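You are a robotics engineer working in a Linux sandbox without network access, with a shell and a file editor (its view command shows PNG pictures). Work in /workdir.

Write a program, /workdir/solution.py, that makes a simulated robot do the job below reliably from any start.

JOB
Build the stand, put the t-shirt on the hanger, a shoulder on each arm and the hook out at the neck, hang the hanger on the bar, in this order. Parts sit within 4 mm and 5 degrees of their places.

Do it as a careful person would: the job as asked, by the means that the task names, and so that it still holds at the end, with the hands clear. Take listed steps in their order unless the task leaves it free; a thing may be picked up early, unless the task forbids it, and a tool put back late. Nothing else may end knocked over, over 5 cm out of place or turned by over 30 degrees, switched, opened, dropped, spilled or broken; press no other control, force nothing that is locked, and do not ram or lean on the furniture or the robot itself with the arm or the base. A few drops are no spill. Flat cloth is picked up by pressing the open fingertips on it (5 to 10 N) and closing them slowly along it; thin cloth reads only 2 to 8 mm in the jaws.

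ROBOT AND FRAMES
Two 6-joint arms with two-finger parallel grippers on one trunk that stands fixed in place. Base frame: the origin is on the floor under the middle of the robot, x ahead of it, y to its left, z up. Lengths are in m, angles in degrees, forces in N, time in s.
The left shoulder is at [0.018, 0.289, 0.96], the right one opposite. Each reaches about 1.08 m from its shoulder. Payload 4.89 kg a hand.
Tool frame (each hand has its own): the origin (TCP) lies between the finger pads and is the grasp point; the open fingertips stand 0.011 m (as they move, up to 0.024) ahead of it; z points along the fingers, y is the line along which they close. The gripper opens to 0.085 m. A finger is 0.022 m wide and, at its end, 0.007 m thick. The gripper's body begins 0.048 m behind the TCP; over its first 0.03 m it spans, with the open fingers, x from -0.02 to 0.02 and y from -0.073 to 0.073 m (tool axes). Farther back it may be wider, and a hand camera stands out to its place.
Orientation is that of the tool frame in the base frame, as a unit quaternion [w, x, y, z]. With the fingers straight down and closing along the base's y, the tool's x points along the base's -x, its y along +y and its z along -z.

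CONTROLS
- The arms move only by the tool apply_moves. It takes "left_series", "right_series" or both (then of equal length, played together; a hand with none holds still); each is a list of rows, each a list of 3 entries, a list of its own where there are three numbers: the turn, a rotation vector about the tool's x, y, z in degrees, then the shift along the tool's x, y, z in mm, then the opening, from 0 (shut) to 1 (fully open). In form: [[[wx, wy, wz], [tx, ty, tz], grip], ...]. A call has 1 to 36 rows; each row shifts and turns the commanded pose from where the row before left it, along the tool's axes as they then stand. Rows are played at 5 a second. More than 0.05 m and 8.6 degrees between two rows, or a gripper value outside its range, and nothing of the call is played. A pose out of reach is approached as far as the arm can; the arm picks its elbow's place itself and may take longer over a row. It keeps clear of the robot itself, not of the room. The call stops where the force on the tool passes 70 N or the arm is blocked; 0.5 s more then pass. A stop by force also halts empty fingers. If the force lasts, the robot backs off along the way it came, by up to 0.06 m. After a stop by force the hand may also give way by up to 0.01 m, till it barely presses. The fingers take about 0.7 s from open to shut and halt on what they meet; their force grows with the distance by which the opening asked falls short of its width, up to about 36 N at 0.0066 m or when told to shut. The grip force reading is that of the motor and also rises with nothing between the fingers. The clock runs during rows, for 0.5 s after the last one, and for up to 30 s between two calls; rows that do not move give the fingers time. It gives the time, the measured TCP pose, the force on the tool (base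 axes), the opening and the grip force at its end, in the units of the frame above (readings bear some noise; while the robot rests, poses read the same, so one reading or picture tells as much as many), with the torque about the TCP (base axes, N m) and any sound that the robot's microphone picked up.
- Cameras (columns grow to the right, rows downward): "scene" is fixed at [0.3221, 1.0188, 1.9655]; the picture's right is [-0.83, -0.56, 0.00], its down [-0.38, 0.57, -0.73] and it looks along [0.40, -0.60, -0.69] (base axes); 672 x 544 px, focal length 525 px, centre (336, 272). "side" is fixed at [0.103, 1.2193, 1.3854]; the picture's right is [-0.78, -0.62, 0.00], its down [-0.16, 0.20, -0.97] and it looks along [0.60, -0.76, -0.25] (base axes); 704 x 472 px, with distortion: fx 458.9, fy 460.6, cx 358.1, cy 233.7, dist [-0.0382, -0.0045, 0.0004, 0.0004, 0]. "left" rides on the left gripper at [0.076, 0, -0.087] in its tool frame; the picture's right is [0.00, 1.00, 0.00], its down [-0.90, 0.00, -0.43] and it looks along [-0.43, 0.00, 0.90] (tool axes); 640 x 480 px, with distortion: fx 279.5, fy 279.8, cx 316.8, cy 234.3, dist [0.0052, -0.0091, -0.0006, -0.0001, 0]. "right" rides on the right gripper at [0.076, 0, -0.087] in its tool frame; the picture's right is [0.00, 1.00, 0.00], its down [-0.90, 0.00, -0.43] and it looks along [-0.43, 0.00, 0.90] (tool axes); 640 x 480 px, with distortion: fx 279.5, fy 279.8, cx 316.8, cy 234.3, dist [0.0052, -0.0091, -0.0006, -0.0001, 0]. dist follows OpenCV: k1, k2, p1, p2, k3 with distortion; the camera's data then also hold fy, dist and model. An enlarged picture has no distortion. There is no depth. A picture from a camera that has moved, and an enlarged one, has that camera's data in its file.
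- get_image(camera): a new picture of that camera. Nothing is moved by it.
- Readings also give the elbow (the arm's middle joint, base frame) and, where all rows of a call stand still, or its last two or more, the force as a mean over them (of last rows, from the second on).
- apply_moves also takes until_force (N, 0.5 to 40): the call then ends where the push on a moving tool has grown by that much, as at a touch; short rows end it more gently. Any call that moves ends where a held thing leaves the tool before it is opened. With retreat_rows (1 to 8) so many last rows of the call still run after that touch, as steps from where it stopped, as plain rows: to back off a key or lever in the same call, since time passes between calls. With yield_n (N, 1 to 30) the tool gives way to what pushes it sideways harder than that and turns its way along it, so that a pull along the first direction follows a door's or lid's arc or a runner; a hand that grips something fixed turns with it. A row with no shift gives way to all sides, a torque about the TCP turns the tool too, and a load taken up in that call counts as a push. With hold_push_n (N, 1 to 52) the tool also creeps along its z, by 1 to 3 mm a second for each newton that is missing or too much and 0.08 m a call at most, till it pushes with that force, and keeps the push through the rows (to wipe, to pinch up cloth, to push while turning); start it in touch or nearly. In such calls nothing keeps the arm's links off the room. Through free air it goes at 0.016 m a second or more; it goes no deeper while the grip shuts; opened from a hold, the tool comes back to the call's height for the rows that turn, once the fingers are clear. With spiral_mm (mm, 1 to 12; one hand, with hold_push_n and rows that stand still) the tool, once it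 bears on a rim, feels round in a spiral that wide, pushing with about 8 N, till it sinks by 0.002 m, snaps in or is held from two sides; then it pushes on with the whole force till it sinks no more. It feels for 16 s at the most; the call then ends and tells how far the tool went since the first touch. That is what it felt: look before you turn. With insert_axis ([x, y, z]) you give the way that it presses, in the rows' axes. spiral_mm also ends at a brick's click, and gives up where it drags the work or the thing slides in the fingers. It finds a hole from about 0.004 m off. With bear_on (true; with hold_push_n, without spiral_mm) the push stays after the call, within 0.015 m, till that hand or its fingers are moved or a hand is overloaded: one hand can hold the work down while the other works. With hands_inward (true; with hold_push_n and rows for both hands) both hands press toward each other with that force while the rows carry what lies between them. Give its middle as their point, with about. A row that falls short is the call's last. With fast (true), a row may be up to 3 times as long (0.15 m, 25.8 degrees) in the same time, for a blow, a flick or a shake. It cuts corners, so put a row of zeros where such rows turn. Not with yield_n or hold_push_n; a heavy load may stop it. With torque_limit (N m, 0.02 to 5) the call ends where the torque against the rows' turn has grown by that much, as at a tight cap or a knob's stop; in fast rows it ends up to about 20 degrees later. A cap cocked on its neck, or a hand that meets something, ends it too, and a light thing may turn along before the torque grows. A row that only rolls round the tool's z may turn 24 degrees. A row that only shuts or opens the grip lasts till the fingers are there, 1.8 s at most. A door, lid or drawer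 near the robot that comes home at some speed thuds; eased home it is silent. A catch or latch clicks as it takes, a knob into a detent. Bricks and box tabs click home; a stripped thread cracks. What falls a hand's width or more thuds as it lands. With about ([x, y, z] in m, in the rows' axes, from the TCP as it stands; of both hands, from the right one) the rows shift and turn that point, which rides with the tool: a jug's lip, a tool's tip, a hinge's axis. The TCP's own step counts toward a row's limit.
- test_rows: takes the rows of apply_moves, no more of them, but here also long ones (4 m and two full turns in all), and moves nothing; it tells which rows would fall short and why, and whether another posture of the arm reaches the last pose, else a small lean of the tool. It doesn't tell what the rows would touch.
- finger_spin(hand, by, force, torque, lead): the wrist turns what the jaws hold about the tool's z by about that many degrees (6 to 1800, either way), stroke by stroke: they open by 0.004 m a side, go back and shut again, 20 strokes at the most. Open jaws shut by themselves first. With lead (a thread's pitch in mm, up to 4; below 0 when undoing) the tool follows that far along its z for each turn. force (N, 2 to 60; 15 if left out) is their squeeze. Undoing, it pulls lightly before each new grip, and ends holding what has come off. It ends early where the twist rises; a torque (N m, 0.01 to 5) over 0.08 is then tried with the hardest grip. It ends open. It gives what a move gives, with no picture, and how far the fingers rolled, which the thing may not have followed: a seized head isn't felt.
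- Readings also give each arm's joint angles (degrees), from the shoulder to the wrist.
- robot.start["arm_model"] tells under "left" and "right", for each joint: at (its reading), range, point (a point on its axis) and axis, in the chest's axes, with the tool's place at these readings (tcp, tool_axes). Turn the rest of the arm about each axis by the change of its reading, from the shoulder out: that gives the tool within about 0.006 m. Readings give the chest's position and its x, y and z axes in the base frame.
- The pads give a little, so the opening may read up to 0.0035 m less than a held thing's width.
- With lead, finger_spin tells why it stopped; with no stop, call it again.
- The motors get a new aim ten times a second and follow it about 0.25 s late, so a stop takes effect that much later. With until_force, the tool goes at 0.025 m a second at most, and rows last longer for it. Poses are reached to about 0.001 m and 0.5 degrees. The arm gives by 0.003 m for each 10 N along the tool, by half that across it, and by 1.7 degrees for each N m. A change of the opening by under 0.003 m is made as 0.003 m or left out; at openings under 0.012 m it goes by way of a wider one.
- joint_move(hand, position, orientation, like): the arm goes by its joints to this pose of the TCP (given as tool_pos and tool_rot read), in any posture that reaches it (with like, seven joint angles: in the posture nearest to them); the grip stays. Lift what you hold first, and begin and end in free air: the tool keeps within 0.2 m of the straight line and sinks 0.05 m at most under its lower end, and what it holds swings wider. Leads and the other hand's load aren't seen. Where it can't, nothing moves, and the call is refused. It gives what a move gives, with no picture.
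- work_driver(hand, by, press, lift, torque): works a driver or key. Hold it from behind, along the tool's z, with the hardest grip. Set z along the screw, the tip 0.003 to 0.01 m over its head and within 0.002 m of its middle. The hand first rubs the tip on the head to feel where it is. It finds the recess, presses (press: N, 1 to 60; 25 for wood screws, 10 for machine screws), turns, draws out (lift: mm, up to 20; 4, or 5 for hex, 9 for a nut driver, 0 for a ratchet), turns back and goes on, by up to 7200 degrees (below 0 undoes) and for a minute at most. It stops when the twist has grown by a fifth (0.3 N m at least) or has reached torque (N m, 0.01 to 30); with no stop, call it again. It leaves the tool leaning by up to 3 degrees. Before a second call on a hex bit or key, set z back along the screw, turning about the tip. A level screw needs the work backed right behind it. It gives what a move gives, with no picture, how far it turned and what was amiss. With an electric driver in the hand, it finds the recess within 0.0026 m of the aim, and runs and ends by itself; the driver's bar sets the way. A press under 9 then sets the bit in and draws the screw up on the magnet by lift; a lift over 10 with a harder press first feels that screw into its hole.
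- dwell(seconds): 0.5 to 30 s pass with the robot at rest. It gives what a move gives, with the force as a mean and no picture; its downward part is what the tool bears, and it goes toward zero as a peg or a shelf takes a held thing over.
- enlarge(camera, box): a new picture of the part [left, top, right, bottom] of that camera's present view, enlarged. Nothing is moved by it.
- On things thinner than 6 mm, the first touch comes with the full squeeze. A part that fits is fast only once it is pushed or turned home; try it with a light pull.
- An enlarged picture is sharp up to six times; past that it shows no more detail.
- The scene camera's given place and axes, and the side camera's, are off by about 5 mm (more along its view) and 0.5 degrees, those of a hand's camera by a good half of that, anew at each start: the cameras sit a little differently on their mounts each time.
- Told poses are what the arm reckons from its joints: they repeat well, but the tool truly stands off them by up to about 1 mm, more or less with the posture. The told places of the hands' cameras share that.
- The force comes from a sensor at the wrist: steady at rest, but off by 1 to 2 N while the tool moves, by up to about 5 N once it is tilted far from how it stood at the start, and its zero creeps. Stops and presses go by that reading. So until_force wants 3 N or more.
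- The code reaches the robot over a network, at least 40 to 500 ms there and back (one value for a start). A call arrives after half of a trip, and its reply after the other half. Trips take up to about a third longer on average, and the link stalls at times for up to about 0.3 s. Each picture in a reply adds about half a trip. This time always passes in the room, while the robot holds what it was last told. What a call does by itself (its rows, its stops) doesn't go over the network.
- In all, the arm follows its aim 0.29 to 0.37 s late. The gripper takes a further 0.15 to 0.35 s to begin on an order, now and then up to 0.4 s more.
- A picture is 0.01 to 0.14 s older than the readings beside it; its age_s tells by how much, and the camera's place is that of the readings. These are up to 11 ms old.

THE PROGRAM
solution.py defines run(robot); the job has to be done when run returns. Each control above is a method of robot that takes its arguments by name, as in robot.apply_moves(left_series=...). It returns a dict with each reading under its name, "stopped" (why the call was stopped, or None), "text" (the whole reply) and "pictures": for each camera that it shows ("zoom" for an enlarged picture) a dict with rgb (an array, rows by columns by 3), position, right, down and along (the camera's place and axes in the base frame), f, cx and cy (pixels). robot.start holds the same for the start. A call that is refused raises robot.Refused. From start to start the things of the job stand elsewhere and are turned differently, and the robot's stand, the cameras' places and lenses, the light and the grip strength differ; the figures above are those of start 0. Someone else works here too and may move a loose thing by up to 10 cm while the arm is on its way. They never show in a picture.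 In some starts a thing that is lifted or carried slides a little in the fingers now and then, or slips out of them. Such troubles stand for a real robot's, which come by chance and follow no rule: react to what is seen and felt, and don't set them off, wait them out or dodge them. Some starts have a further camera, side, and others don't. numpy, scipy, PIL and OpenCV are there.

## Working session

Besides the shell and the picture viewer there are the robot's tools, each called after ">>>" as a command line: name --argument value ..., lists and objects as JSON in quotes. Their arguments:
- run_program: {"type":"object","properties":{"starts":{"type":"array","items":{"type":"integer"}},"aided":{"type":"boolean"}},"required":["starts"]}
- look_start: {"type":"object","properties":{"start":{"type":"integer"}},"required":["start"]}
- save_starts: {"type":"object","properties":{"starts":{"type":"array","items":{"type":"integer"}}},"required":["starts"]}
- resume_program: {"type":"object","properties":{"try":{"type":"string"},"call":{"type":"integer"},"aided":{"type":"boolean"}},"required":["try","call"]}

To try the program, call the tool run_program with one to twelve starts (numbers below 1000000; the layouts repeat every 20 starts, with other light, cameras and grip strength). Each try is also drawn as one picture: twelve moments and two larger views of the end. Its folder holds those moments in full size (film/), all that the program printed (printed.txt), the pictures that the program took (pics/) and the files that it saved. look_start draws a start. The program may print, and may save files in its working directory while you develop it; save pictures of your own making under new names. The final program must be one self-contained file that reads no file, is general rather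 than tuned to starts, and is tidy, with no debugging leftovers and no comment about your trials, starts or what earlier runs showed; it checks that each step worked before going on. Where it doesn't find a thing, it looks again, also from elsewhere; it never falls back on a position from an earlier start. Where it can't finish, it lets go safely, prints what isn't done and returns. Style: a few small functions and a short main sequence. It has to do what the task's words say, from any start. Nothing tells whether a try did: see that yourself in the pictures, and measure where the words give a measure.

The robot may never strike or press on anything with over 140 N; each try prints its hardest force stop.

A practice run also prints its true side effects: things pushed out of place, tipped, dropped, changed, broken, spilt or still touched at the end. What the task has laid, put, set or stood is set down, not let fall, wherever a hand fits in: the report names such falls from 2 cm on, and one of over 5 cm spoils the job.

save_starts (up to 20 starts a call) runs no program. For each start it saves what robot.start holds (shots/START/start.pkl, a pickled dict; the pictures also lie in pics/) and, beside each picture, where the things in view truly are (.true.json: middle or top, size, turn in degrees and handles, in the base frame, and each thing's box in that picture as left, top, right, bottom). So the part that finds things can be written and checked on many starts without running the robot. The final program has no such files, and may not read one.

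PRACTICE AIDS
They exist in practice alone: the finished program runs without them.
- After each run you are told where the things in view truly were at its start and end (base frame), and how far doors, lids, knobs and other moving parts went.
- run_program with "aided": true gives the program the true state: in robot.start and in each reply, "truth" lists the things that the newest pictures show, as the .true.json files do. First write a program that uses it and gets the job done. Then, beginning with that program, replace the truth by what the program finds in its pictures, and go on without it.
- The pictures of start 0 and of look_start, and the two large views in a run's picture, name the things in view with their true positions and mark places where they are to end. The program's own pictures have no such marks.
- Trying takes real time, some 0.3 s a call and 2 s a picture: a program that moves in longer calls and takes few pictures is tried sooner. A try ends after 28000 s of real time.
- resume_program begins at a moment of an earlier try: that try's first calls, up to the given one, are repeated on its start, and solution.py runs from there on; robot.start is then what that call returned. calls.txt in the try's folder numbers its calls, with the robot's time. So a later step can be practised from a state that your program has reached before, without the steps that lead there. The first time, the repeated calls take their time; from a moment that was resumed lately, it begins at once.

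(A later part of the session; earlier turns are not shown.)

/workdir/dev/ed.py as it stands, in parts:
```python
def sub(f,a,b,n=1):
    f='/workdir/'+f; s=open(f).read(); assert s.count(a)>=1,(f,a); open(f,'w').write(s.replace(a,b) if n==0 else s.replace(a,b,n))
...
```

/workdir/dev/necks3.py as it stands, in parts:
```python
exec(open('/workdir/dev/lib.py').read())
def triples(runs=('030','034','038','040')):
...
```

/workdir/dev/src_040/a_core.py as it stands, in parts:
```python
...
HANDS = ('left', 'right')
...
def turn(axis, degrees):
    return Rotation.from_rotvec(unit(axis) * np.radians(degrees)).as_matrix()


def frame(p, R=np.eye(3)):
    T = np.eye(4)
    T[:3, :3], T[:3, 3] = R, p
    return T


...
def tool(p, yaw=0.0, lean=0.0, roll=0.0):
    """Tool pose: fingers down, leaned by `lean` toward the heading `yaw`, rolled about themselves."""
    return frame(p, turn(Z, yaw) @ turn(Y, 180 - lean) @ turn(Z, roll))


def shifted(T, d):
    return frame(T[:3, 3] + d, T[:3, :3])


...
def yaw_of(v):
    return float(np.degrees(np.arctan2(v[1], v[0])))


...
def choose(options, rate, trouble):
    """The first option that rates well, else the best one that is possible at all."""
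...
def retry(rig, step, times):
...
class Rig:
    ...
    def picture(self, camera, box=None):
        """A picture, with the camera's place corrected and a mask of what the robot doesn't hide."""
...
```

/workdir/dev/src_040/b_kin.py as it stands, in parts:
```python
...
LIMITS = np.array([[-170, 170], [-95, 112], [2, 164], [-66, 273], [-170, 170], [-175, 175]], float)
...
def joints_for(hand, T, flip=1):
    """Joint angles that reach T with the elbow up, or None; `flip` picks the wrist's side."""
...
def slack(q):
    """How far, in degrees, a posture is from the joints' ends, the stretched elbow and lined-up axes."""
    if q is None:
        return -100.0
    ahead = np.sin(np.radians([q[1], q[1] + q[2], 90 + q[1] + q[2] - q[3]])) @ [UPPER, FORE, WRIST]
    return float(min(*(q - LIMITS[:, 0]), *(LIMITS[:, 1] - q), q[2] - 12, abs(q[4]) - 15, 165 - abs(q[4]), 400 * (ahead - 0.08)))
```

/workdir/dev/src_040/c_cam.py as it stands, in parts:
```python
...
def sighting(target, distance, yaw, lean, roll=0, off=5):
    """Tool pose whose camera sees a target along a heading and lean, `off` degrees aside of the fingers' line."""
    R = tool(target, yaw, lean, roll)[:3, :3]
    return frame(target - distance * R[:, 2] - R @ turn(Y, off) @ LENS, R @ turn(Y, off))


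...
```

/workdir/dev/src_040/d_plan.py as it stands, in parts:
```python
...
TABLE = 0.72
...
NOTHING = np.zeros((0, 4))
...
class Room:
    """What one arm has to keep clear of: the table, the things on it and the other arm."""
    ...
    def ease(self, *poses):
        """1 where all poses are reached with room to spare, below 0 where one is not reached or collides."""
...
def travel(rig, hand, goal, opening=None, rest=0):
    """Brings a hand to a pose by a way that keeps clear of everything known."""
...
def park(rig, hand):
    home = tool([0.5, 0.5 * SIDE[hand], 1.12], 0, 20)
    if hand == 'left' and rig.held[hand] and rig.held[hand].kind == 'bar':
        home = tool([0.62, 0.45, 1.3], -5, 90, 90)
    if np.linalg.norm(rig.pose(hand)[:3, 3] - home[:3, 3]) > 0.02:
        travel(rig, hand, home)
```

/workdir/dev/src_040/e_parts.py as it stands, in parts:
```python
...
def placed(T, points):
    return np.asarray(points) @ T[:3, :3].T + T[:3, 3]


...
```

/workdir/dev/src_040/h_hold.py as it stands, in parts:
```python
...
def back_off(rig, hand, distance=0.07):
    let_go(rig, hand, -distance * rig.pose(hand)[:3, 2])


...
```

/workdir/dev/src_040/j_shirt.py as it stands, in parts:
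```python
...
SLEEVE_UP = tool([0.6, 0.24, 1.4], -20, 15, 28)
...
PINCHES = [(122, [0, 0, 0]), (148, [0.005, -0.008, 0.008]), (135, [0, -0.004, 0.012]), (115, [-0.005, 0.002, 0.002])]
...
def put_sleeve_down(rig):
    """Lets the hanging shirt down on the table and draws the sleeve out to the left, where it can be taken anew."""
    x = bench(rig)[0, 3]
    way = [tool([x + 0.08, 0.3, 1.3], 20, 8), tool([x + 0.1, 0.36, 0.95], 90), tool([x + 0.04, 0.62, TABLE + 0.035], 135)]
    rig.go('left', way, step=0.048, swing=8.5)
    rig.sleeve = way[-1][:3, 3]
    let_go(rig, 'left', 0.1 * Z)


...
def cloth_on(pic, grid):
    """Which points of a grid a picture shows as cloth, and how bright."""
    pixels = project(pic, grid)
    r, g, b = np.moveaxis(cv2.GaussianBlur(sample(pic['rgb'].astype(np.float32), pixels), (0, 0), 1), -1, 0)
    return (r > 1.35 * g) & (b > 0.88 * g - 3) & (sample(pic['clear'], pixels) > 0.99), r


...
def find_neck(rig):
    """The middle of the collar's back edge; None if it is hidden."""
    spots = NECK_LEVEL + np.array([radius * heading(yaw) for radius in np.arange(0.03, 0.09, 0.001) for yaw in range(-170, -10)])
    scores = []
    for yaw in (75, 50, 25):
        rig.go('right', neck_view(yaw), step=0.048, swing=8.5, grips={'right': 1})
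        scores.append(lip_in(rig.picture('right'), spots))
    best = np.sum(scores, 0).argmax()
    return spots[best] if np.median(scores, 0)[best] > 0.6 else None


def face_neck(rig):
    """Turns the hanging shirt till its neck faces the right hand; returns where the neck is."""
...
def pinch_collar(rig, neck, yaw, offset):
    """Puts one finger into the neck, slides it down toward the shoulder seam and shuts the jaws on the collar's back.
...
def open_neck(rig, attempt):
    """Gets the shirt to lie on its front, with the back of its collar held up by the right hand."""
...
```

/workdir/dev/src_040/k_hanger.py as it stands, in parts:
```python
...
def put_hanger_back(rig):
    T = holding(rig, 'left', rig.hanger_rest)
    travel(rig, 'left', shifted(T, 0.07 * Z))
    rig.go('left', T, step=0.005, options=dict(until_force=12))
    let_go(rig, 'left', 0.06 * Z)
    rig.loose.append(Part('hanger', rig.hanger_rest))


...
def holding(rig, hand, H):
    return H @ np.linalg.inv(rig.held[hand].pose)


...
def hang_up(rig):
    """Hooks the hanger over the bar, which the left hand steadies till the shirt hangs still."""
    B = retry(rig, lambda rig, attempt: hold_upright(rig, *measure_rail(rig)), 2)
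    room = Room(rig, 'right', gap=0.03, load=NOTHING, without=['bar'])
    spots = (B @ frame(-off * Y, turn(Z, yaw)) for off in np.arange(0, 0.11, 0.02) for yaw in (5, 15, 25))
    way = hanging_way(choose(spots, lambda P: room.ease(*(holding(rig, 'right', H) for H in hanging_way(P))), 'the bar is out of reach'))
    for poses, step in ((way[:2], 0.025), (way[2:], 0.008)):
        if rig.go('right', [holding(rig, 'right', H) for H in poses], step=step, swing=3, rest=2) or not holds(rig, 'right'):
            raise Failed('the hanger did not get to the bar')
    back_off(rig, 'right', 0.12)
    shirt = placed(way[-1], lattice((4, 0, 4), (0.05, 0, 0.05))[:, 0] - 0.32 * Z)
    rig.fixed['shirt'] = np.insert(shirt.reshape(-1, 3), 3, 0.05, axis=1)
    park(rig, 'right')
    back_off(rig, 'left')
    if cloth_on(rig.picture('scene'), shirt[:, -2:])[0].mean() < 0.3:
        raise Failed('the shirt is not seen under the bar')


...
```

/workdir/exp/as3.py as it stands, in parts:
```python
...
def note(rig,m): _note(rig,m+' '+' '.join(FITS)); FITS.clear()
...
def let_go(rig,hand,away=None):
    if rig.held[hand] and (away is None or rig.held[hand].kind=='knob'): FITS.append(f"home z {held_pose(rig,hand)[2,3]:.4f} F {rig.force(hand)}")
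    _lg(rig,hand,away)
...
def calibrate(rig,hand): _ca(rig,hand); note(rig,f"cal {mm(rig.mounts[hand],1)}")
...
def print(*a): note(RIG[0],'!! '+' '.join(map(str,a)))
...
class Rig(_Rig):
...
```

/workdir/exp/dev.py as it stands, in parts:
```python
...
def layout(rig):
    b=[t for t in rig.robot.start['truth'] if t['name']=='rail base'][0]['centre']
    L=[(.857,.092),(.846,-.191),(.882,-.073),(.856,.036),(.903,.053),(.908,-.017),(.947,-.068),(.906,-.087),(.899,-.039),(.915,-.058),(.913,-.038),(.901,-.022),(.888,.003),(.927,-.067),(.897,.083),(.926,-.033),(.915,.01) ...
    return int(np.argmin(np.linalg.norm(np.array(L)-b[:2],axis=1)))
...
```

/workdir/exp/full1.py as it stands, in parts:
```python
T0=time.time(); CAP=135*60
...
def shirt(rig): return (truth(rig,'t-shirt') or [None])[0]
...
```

View /tmp/m1.png

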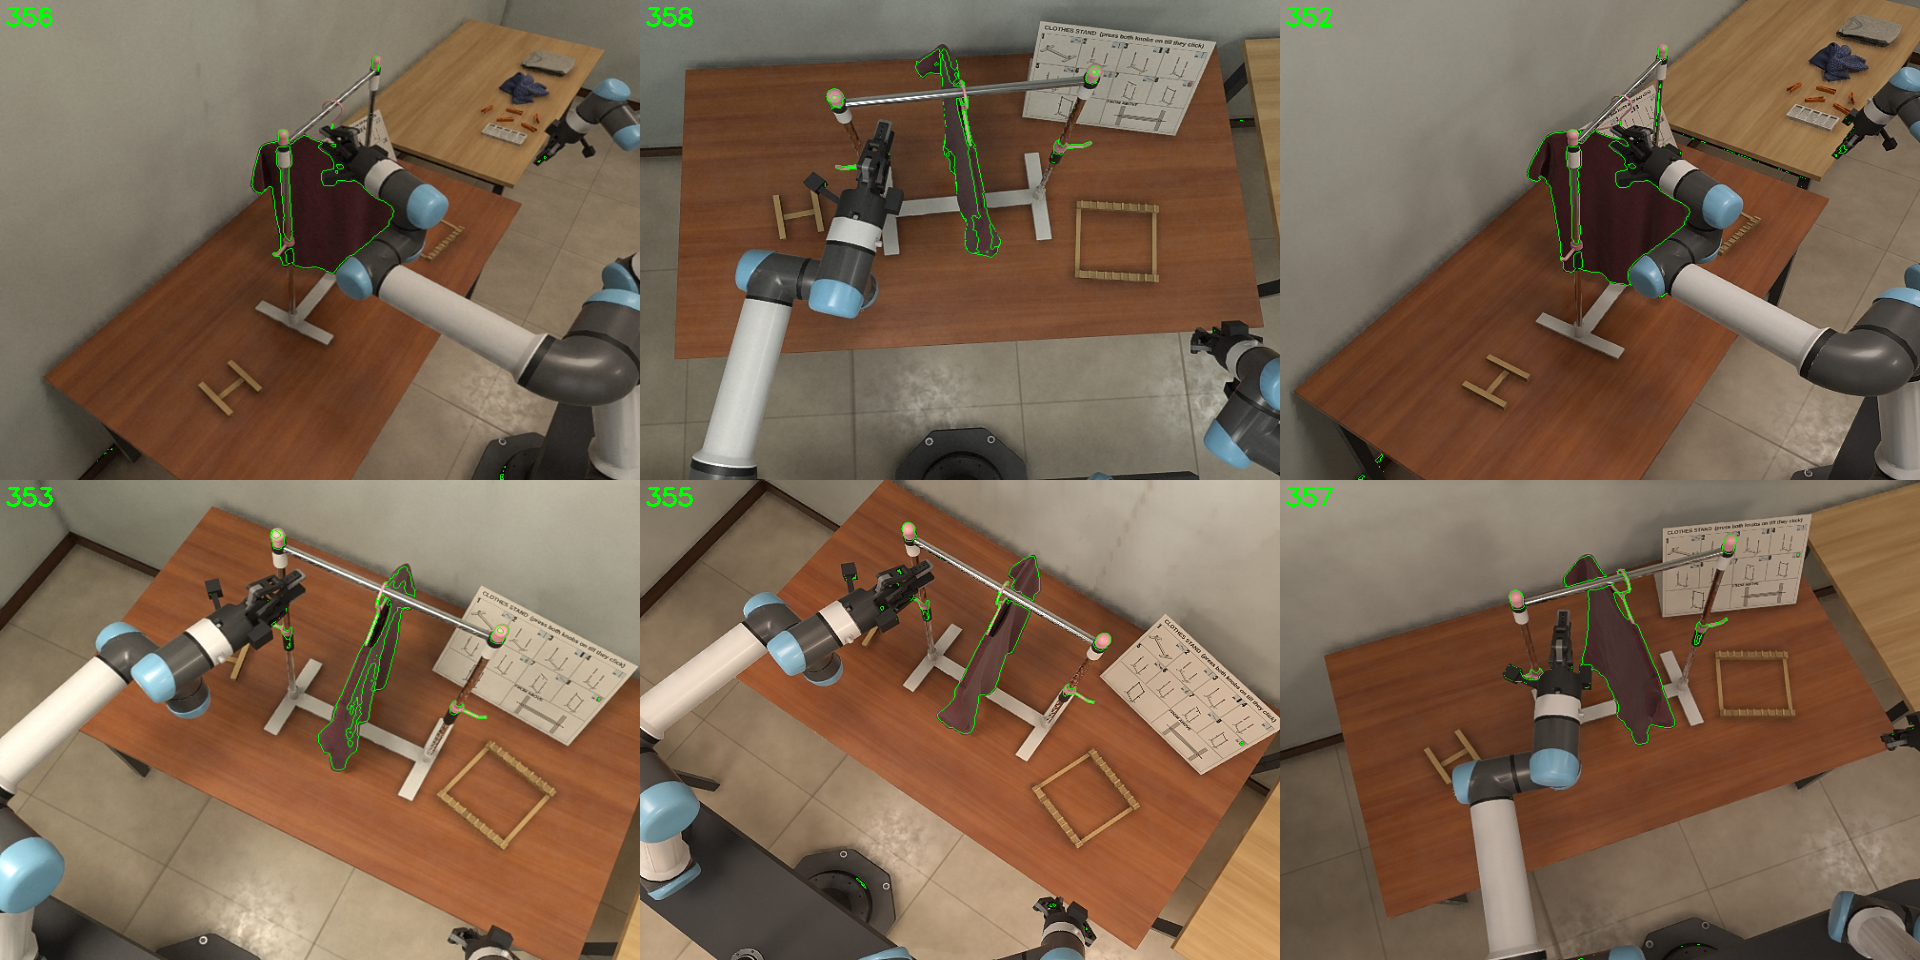

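```bash
cd /workdir; cat /tmp/dry.sh; cat dev/fake.py | head -120; python3 - <<'E'
exec(open('dev/ed.py').read()); K='src/k_hanger.py'
sub(J,"np.median(scores, 0)[best] > 0.6","np.median(scores, 0)[best] > 0.3")
sub(J,'''    """Lets the hanging shirt down on the table and draws the sleeve out to the left, where it can be taken anew."""''','''    """Lets the hanging shirt down on its front and draws the sleeve out to the left, where it can be taken anew."""''')
sub(J,"way = [tool([x + 0.08, 0.3, 1.3], 20, 8), tool([x + 0.1, 0.36, 0.95], 90), tool([x + 0.04, 0.62, TABLE + 0.035], 135)]",
      "way = [tool([x + 0.08, 0.3, 1.3], -20, 8, 85), tool([x + 0.1, 0.36, 0.95], -100), tool([x + 0.04, 0.62, TABLE + 0.035], -80)]")
sub(K,'''    park(rig, 'right')
    back_off(rig, 'left')
    if cloth_on(rig.picture('scene'), shirt[:, -2:])[0].mean() < 0.3:
''','''    travel(rig, 'right', sighting(placed(B, -0.27 * Z), 0.5, 50, 85, 0, 25), 1)
    back_off(rig, 'left')
    if cloth_on(rig.picture('right'), shirt[:, -5:])[0].mean() < 0.2:
''')
sub(K,'''    T = holding(rig, 'left', rig.hanger_rest)
    travel(rig, 'left', shifted(T, 0.07 * Z))
''','''    room = Room(rig, 'left', gap=0.03, load=NOTHING, without=['shirt'])
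    poses = (holding(rig, 'left', rig.hanger_rest @ frame(0 * Z, turn(X, -lean))) for lean in range(0, 41, 2))
    T = choose(poses, lambda T: 3.5 * room.ease(T, shifted(T, 0.09 * Z)), "the hanger's rest is out of reach")
    travel(rig, 'left', shifted(T, 0.09 * Z))
''')
exec(open('dev/lib.py').read())
for x in (0.546,0.6,0.647):
    way=[SLEEVE_UP,SLEEVE_UP@frame(0*Z,turn(Z,70)),SLEEVE_UP@frame(0*Z,turn(Z,-110)),tool([x + 0.08, 0.3, 1.3], -20, 8, 85), tool([x + 0.1, 0.36, 0.95], -100), tool([x + 0.04, 0.62, TABLE + 0.035], -80)]
    for T in way: q=joints_for('left',T); print(x,q.round(0),round(slack(q)),round(yaw_of(-T[:3,0])))
print(LIMITS)
E
```

```text
dry() { m=$1; shift; MODE=$m N=${N:-330} python3 dev/fake.py "$@" | sed -f /tmp/F.sed | sed -E -f /tmp/G.sed; }
"""kinematic dry run of solution.py: python3 dev/fake.py START"""
import sys,pickle,json,glob,numpy as np,os,time
src=open('/workdir/solution.py').read(); G={}; exec(compile(src,'solution.py','exec'),G)
from scipy.spatial.transform import Rotation
os.makedirs('/tmp/fk',exist_ok=True); os.chdir('/tmp/fk')
if os.path.exists('log.txt'): os.remove('log.txt')
G['keep']=lambda *a: None
if os.path.exists('/workdir/dev/patch.py'): exec(open('/workdir/dev/patch.py').read(),G)
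class Fake:
    class Refused(Exception): pass
    def __init__(s,n):
        s.n=n
        s.start=pickle.load(open(f'/workdir/shots/{n}/start.pkl','rb'))
        th={}
        for f in glob.glob(f'/workdir/shots/{n}/pics/*.true.json'):
            for x in json.load(open(f))['things']: th[(x['name'],tuple(x['centre']))]=x
        s.start['truth']=list(th.values()); s.now=dict(s.start); s.now['text']=''
        for t in s.start['truth']:
            if t['name']=='t-shirt': t['neck']=[0.627,0.178,1.085]
        s.T={h:G['Rig'](s).pose(h) for h in ('left','right')}; s.calls=0; s.width={'left':0.002,'right':0.002}
    def apply_moves(s,**a):
        s.calls+=1
        for h in s.T:
            for w,t,g in a.get(h+'_series',[]):
                assert np.linalg.norm(w)<8.6*(3 if a.get('fast') else 1)+1e-6 and np.linalg.norm(t)<50*(3 if a.get('fast') else 1)+1e-6
                s.T[h]=s.T[h]@G['frame'](np.array(t)/1000,Rotation.from_rotvec(np.radians(w)).as_matrix())
                s.now[h+'_finger_gap']=max(s.width[h],g*0.085)
            if a.get(h+'_series') and a.get('insert_axis'): s.T[h]=s.T[h]@G['frame'](np.array(a['insert_axis'])*G.get('SINK',0.013))
            q=G['joints_for'](h,s.T[h])
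            if G['slack'](q)<0: sys.stderr.write(f'{s.n} {h} t={s.now["clock"]} bad {q}\n')
            x,y,z,w=Rotation.from_matrix(s.T[h][:3,:3]).as_quat()
            s.now[h+'_tool_rot']=[w,x,y,z]; s.now[h+'_tool_pos']=list(s.T[h][:3,3])
            if q is not None: s.now[h+'_joint angles']=list(np.insert(q,2,0))
        s.now['clock']=round(s.now['clock']+0.7+0.2*max(len(a.get(h+'_series',[])) for h in s.T),1)
        return dict(s.now)
    def dwell(s,seconds): s.now['clock']+=seconds; return dict(s.now)
    def get_image(s,camera): return dict(s.now,pictures=s.start['pictures'])
    def enlarge(s,camera,box): return dict(s.now,pictures={'zoom':s.start['pictures'][camera]})
np.set_printoptions(precision=3,suppress=True,linewidth=200)
for n in sys.argv[1:]:
    import io,contextlib,traceback
    buf=io.StringIO(); r=Fake(int(n)); t0=time.time()
    try:
        with contextlib.redirect_stdout(buf): G['run'](r)
        print(n,'ok',r.now['clock'],'calls',r.calls,'cpu',round(time.time()-t0),buf.getvalue()[-int(os.environ.get("N",1400)):])
    except Exception as e:
        print(n,buf.getvalue()[-int(os.environ.get("N",1400)):]); tb=traceback.extract_tb(e.__traceback__); print(" > ".join(f"{f.name}:{f.lineno}" for f in tb[1:]), repr(e)[:200])
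0.546 [  3.  10.  44.  68.  86. -45.] 32 -49
0.546 [   3.   10.   44.   68.   86. -115.] 32 -118
0.546 [ 3. 10. 44. 68. 86. 65.] 32 62
0.546 [  -3.    9.   59.   75.   87. -108.] 47 -105
0.546 [  -7.   17.  100.  116.   90. -107.] 64 -100
0.546 [ -35.   32.  114.  146.   90. -115.] 50 -80
0.6 [  3.  10.  44.  68.  86. -45.] 32 -49
0.6 [   3.   10.   44.   68.   86. -115.] 32 -118
0.6 [ 3. 10. 44. 68. 86. 65.] 32 62
0.6 [  -2.   17.   48.   73.   87. -107.] 36 -105
0.6 [  -7.   24.   90.  114.   90. -107.] 68 -100
0.6 [ -32.   36.  105.  141.   90. -112.] 59 -80
0.647 [  3.  10.  44.  68.  86. -45.] 32 -49
0.647 [   3.   10.   44.   68.   86. -115.] 32 -118
0.647 [ 3. 10. 44. 68. 86. 65.] 32 62
0.647 [  -2.   26.   36.   69.   87. -107.] 24 -105
0.647 [  -6.   30.   81.  111.   90. -106.] 69 -100
0.647 [ -29.   41.   96.  137.   90. -109.] 66 -80
[[-170.  170.]
 [ -95.  112.]
 [   2.  164.]
 [ -66.  273.]
 [-170.  170.]
 [-175.  175.]]
```

```bash
cd /workdir; python3 - <<'E'
exec(open('dev/ed.py').read()); K='src/k_hanger.py'
sub(J,"way = [tool([x + 0.08, 0.3, 1.3], -20, 8, 85), tool([x + 0.1, 0.36, 0.95], -100), tool([x + 0.04, 0.62, TABLE + 0.035], -80)]",
"way = [SLEEVE_UP, tool([x + 0.08, 0.26, 1.36], -130), tool([x + 0.12, 0.36, 0.95], -135), tool([x + 0.06, 0.62, TABLE + 0.035], -120)]")
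E
cat > exp/rehoist.py <<'E'
CAP=42*60; T0=time.time()
def run(robot):
    np.set_printoptions(precision=2)
    rig=Rig(robot)
    for hand in HANDS: calibrate(rig,hand)
    retry(rig,survey,3)
    rig.loose=[p for p in rig.loose if p.kind=='hanger']
    try:
        if layout(rig)%3:
            retry(rig,hoist_sleeve,3); put_sleeve_down(rig)
        else:
            open_neck(rig,0); let_go(rig,'right',[0,-0.08,0.1])
        retry(rig,hoist_sleeve,3)
        note(rig,'RESULT '+str(any(pinch_collar(rig, face_neck(rig), *pinch) for pinch in PINCHES[:2])))
    except (Failed,Late) as e: note(rig,'!! '+repr(e))
E
./build.sh exp/dev.py exp/as3.py exp/full1.py; . /tmp/dry.sh; N=200 dry full 0 1 6; N=200 dry nothread 1 2; ./build.sh exp/dev.py exp/as3.py exp/full1.py exp/rehoist.py;  N=200 dry full 0 1 2 6 19
```

```text
0 ok 942.9 calls 357 cpu 5 25 left things 0; s <hang_up> at 0.00 15 <true_up> the job is done

1 ok 967.4 calls 366 cpu 6 025 left things 0; s <hang_up> at 0.00 5 <true_up> the job is done

6 ok 939.7 calls 363 cpu 6 025 left things 0; s <hang_up> at 0.00 5 <true_up> the job is done

1 ok 307.2 calls 104 cpu 4 025 left things 0; s <hang_up> at 0.00 5 <true_up> the job is done

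2 ok 304.1 calls 103 cpu 4 025 left things 0; s <hang_up> at 0.00 5 <true_up> the job is done

0 ok 90.7 calls 41 cpu 0 H P L H P 
1 ok 78.2 calls 32 cpu 0 H PSD H P 
2 ok 78.6 calls 32 cpu 0 H PSD H P 
6 ok 91.1 calls 41 cpu 0 H P L H P 
19 ok 78.2 calls 32 cpu 0 H PSD H P 
```

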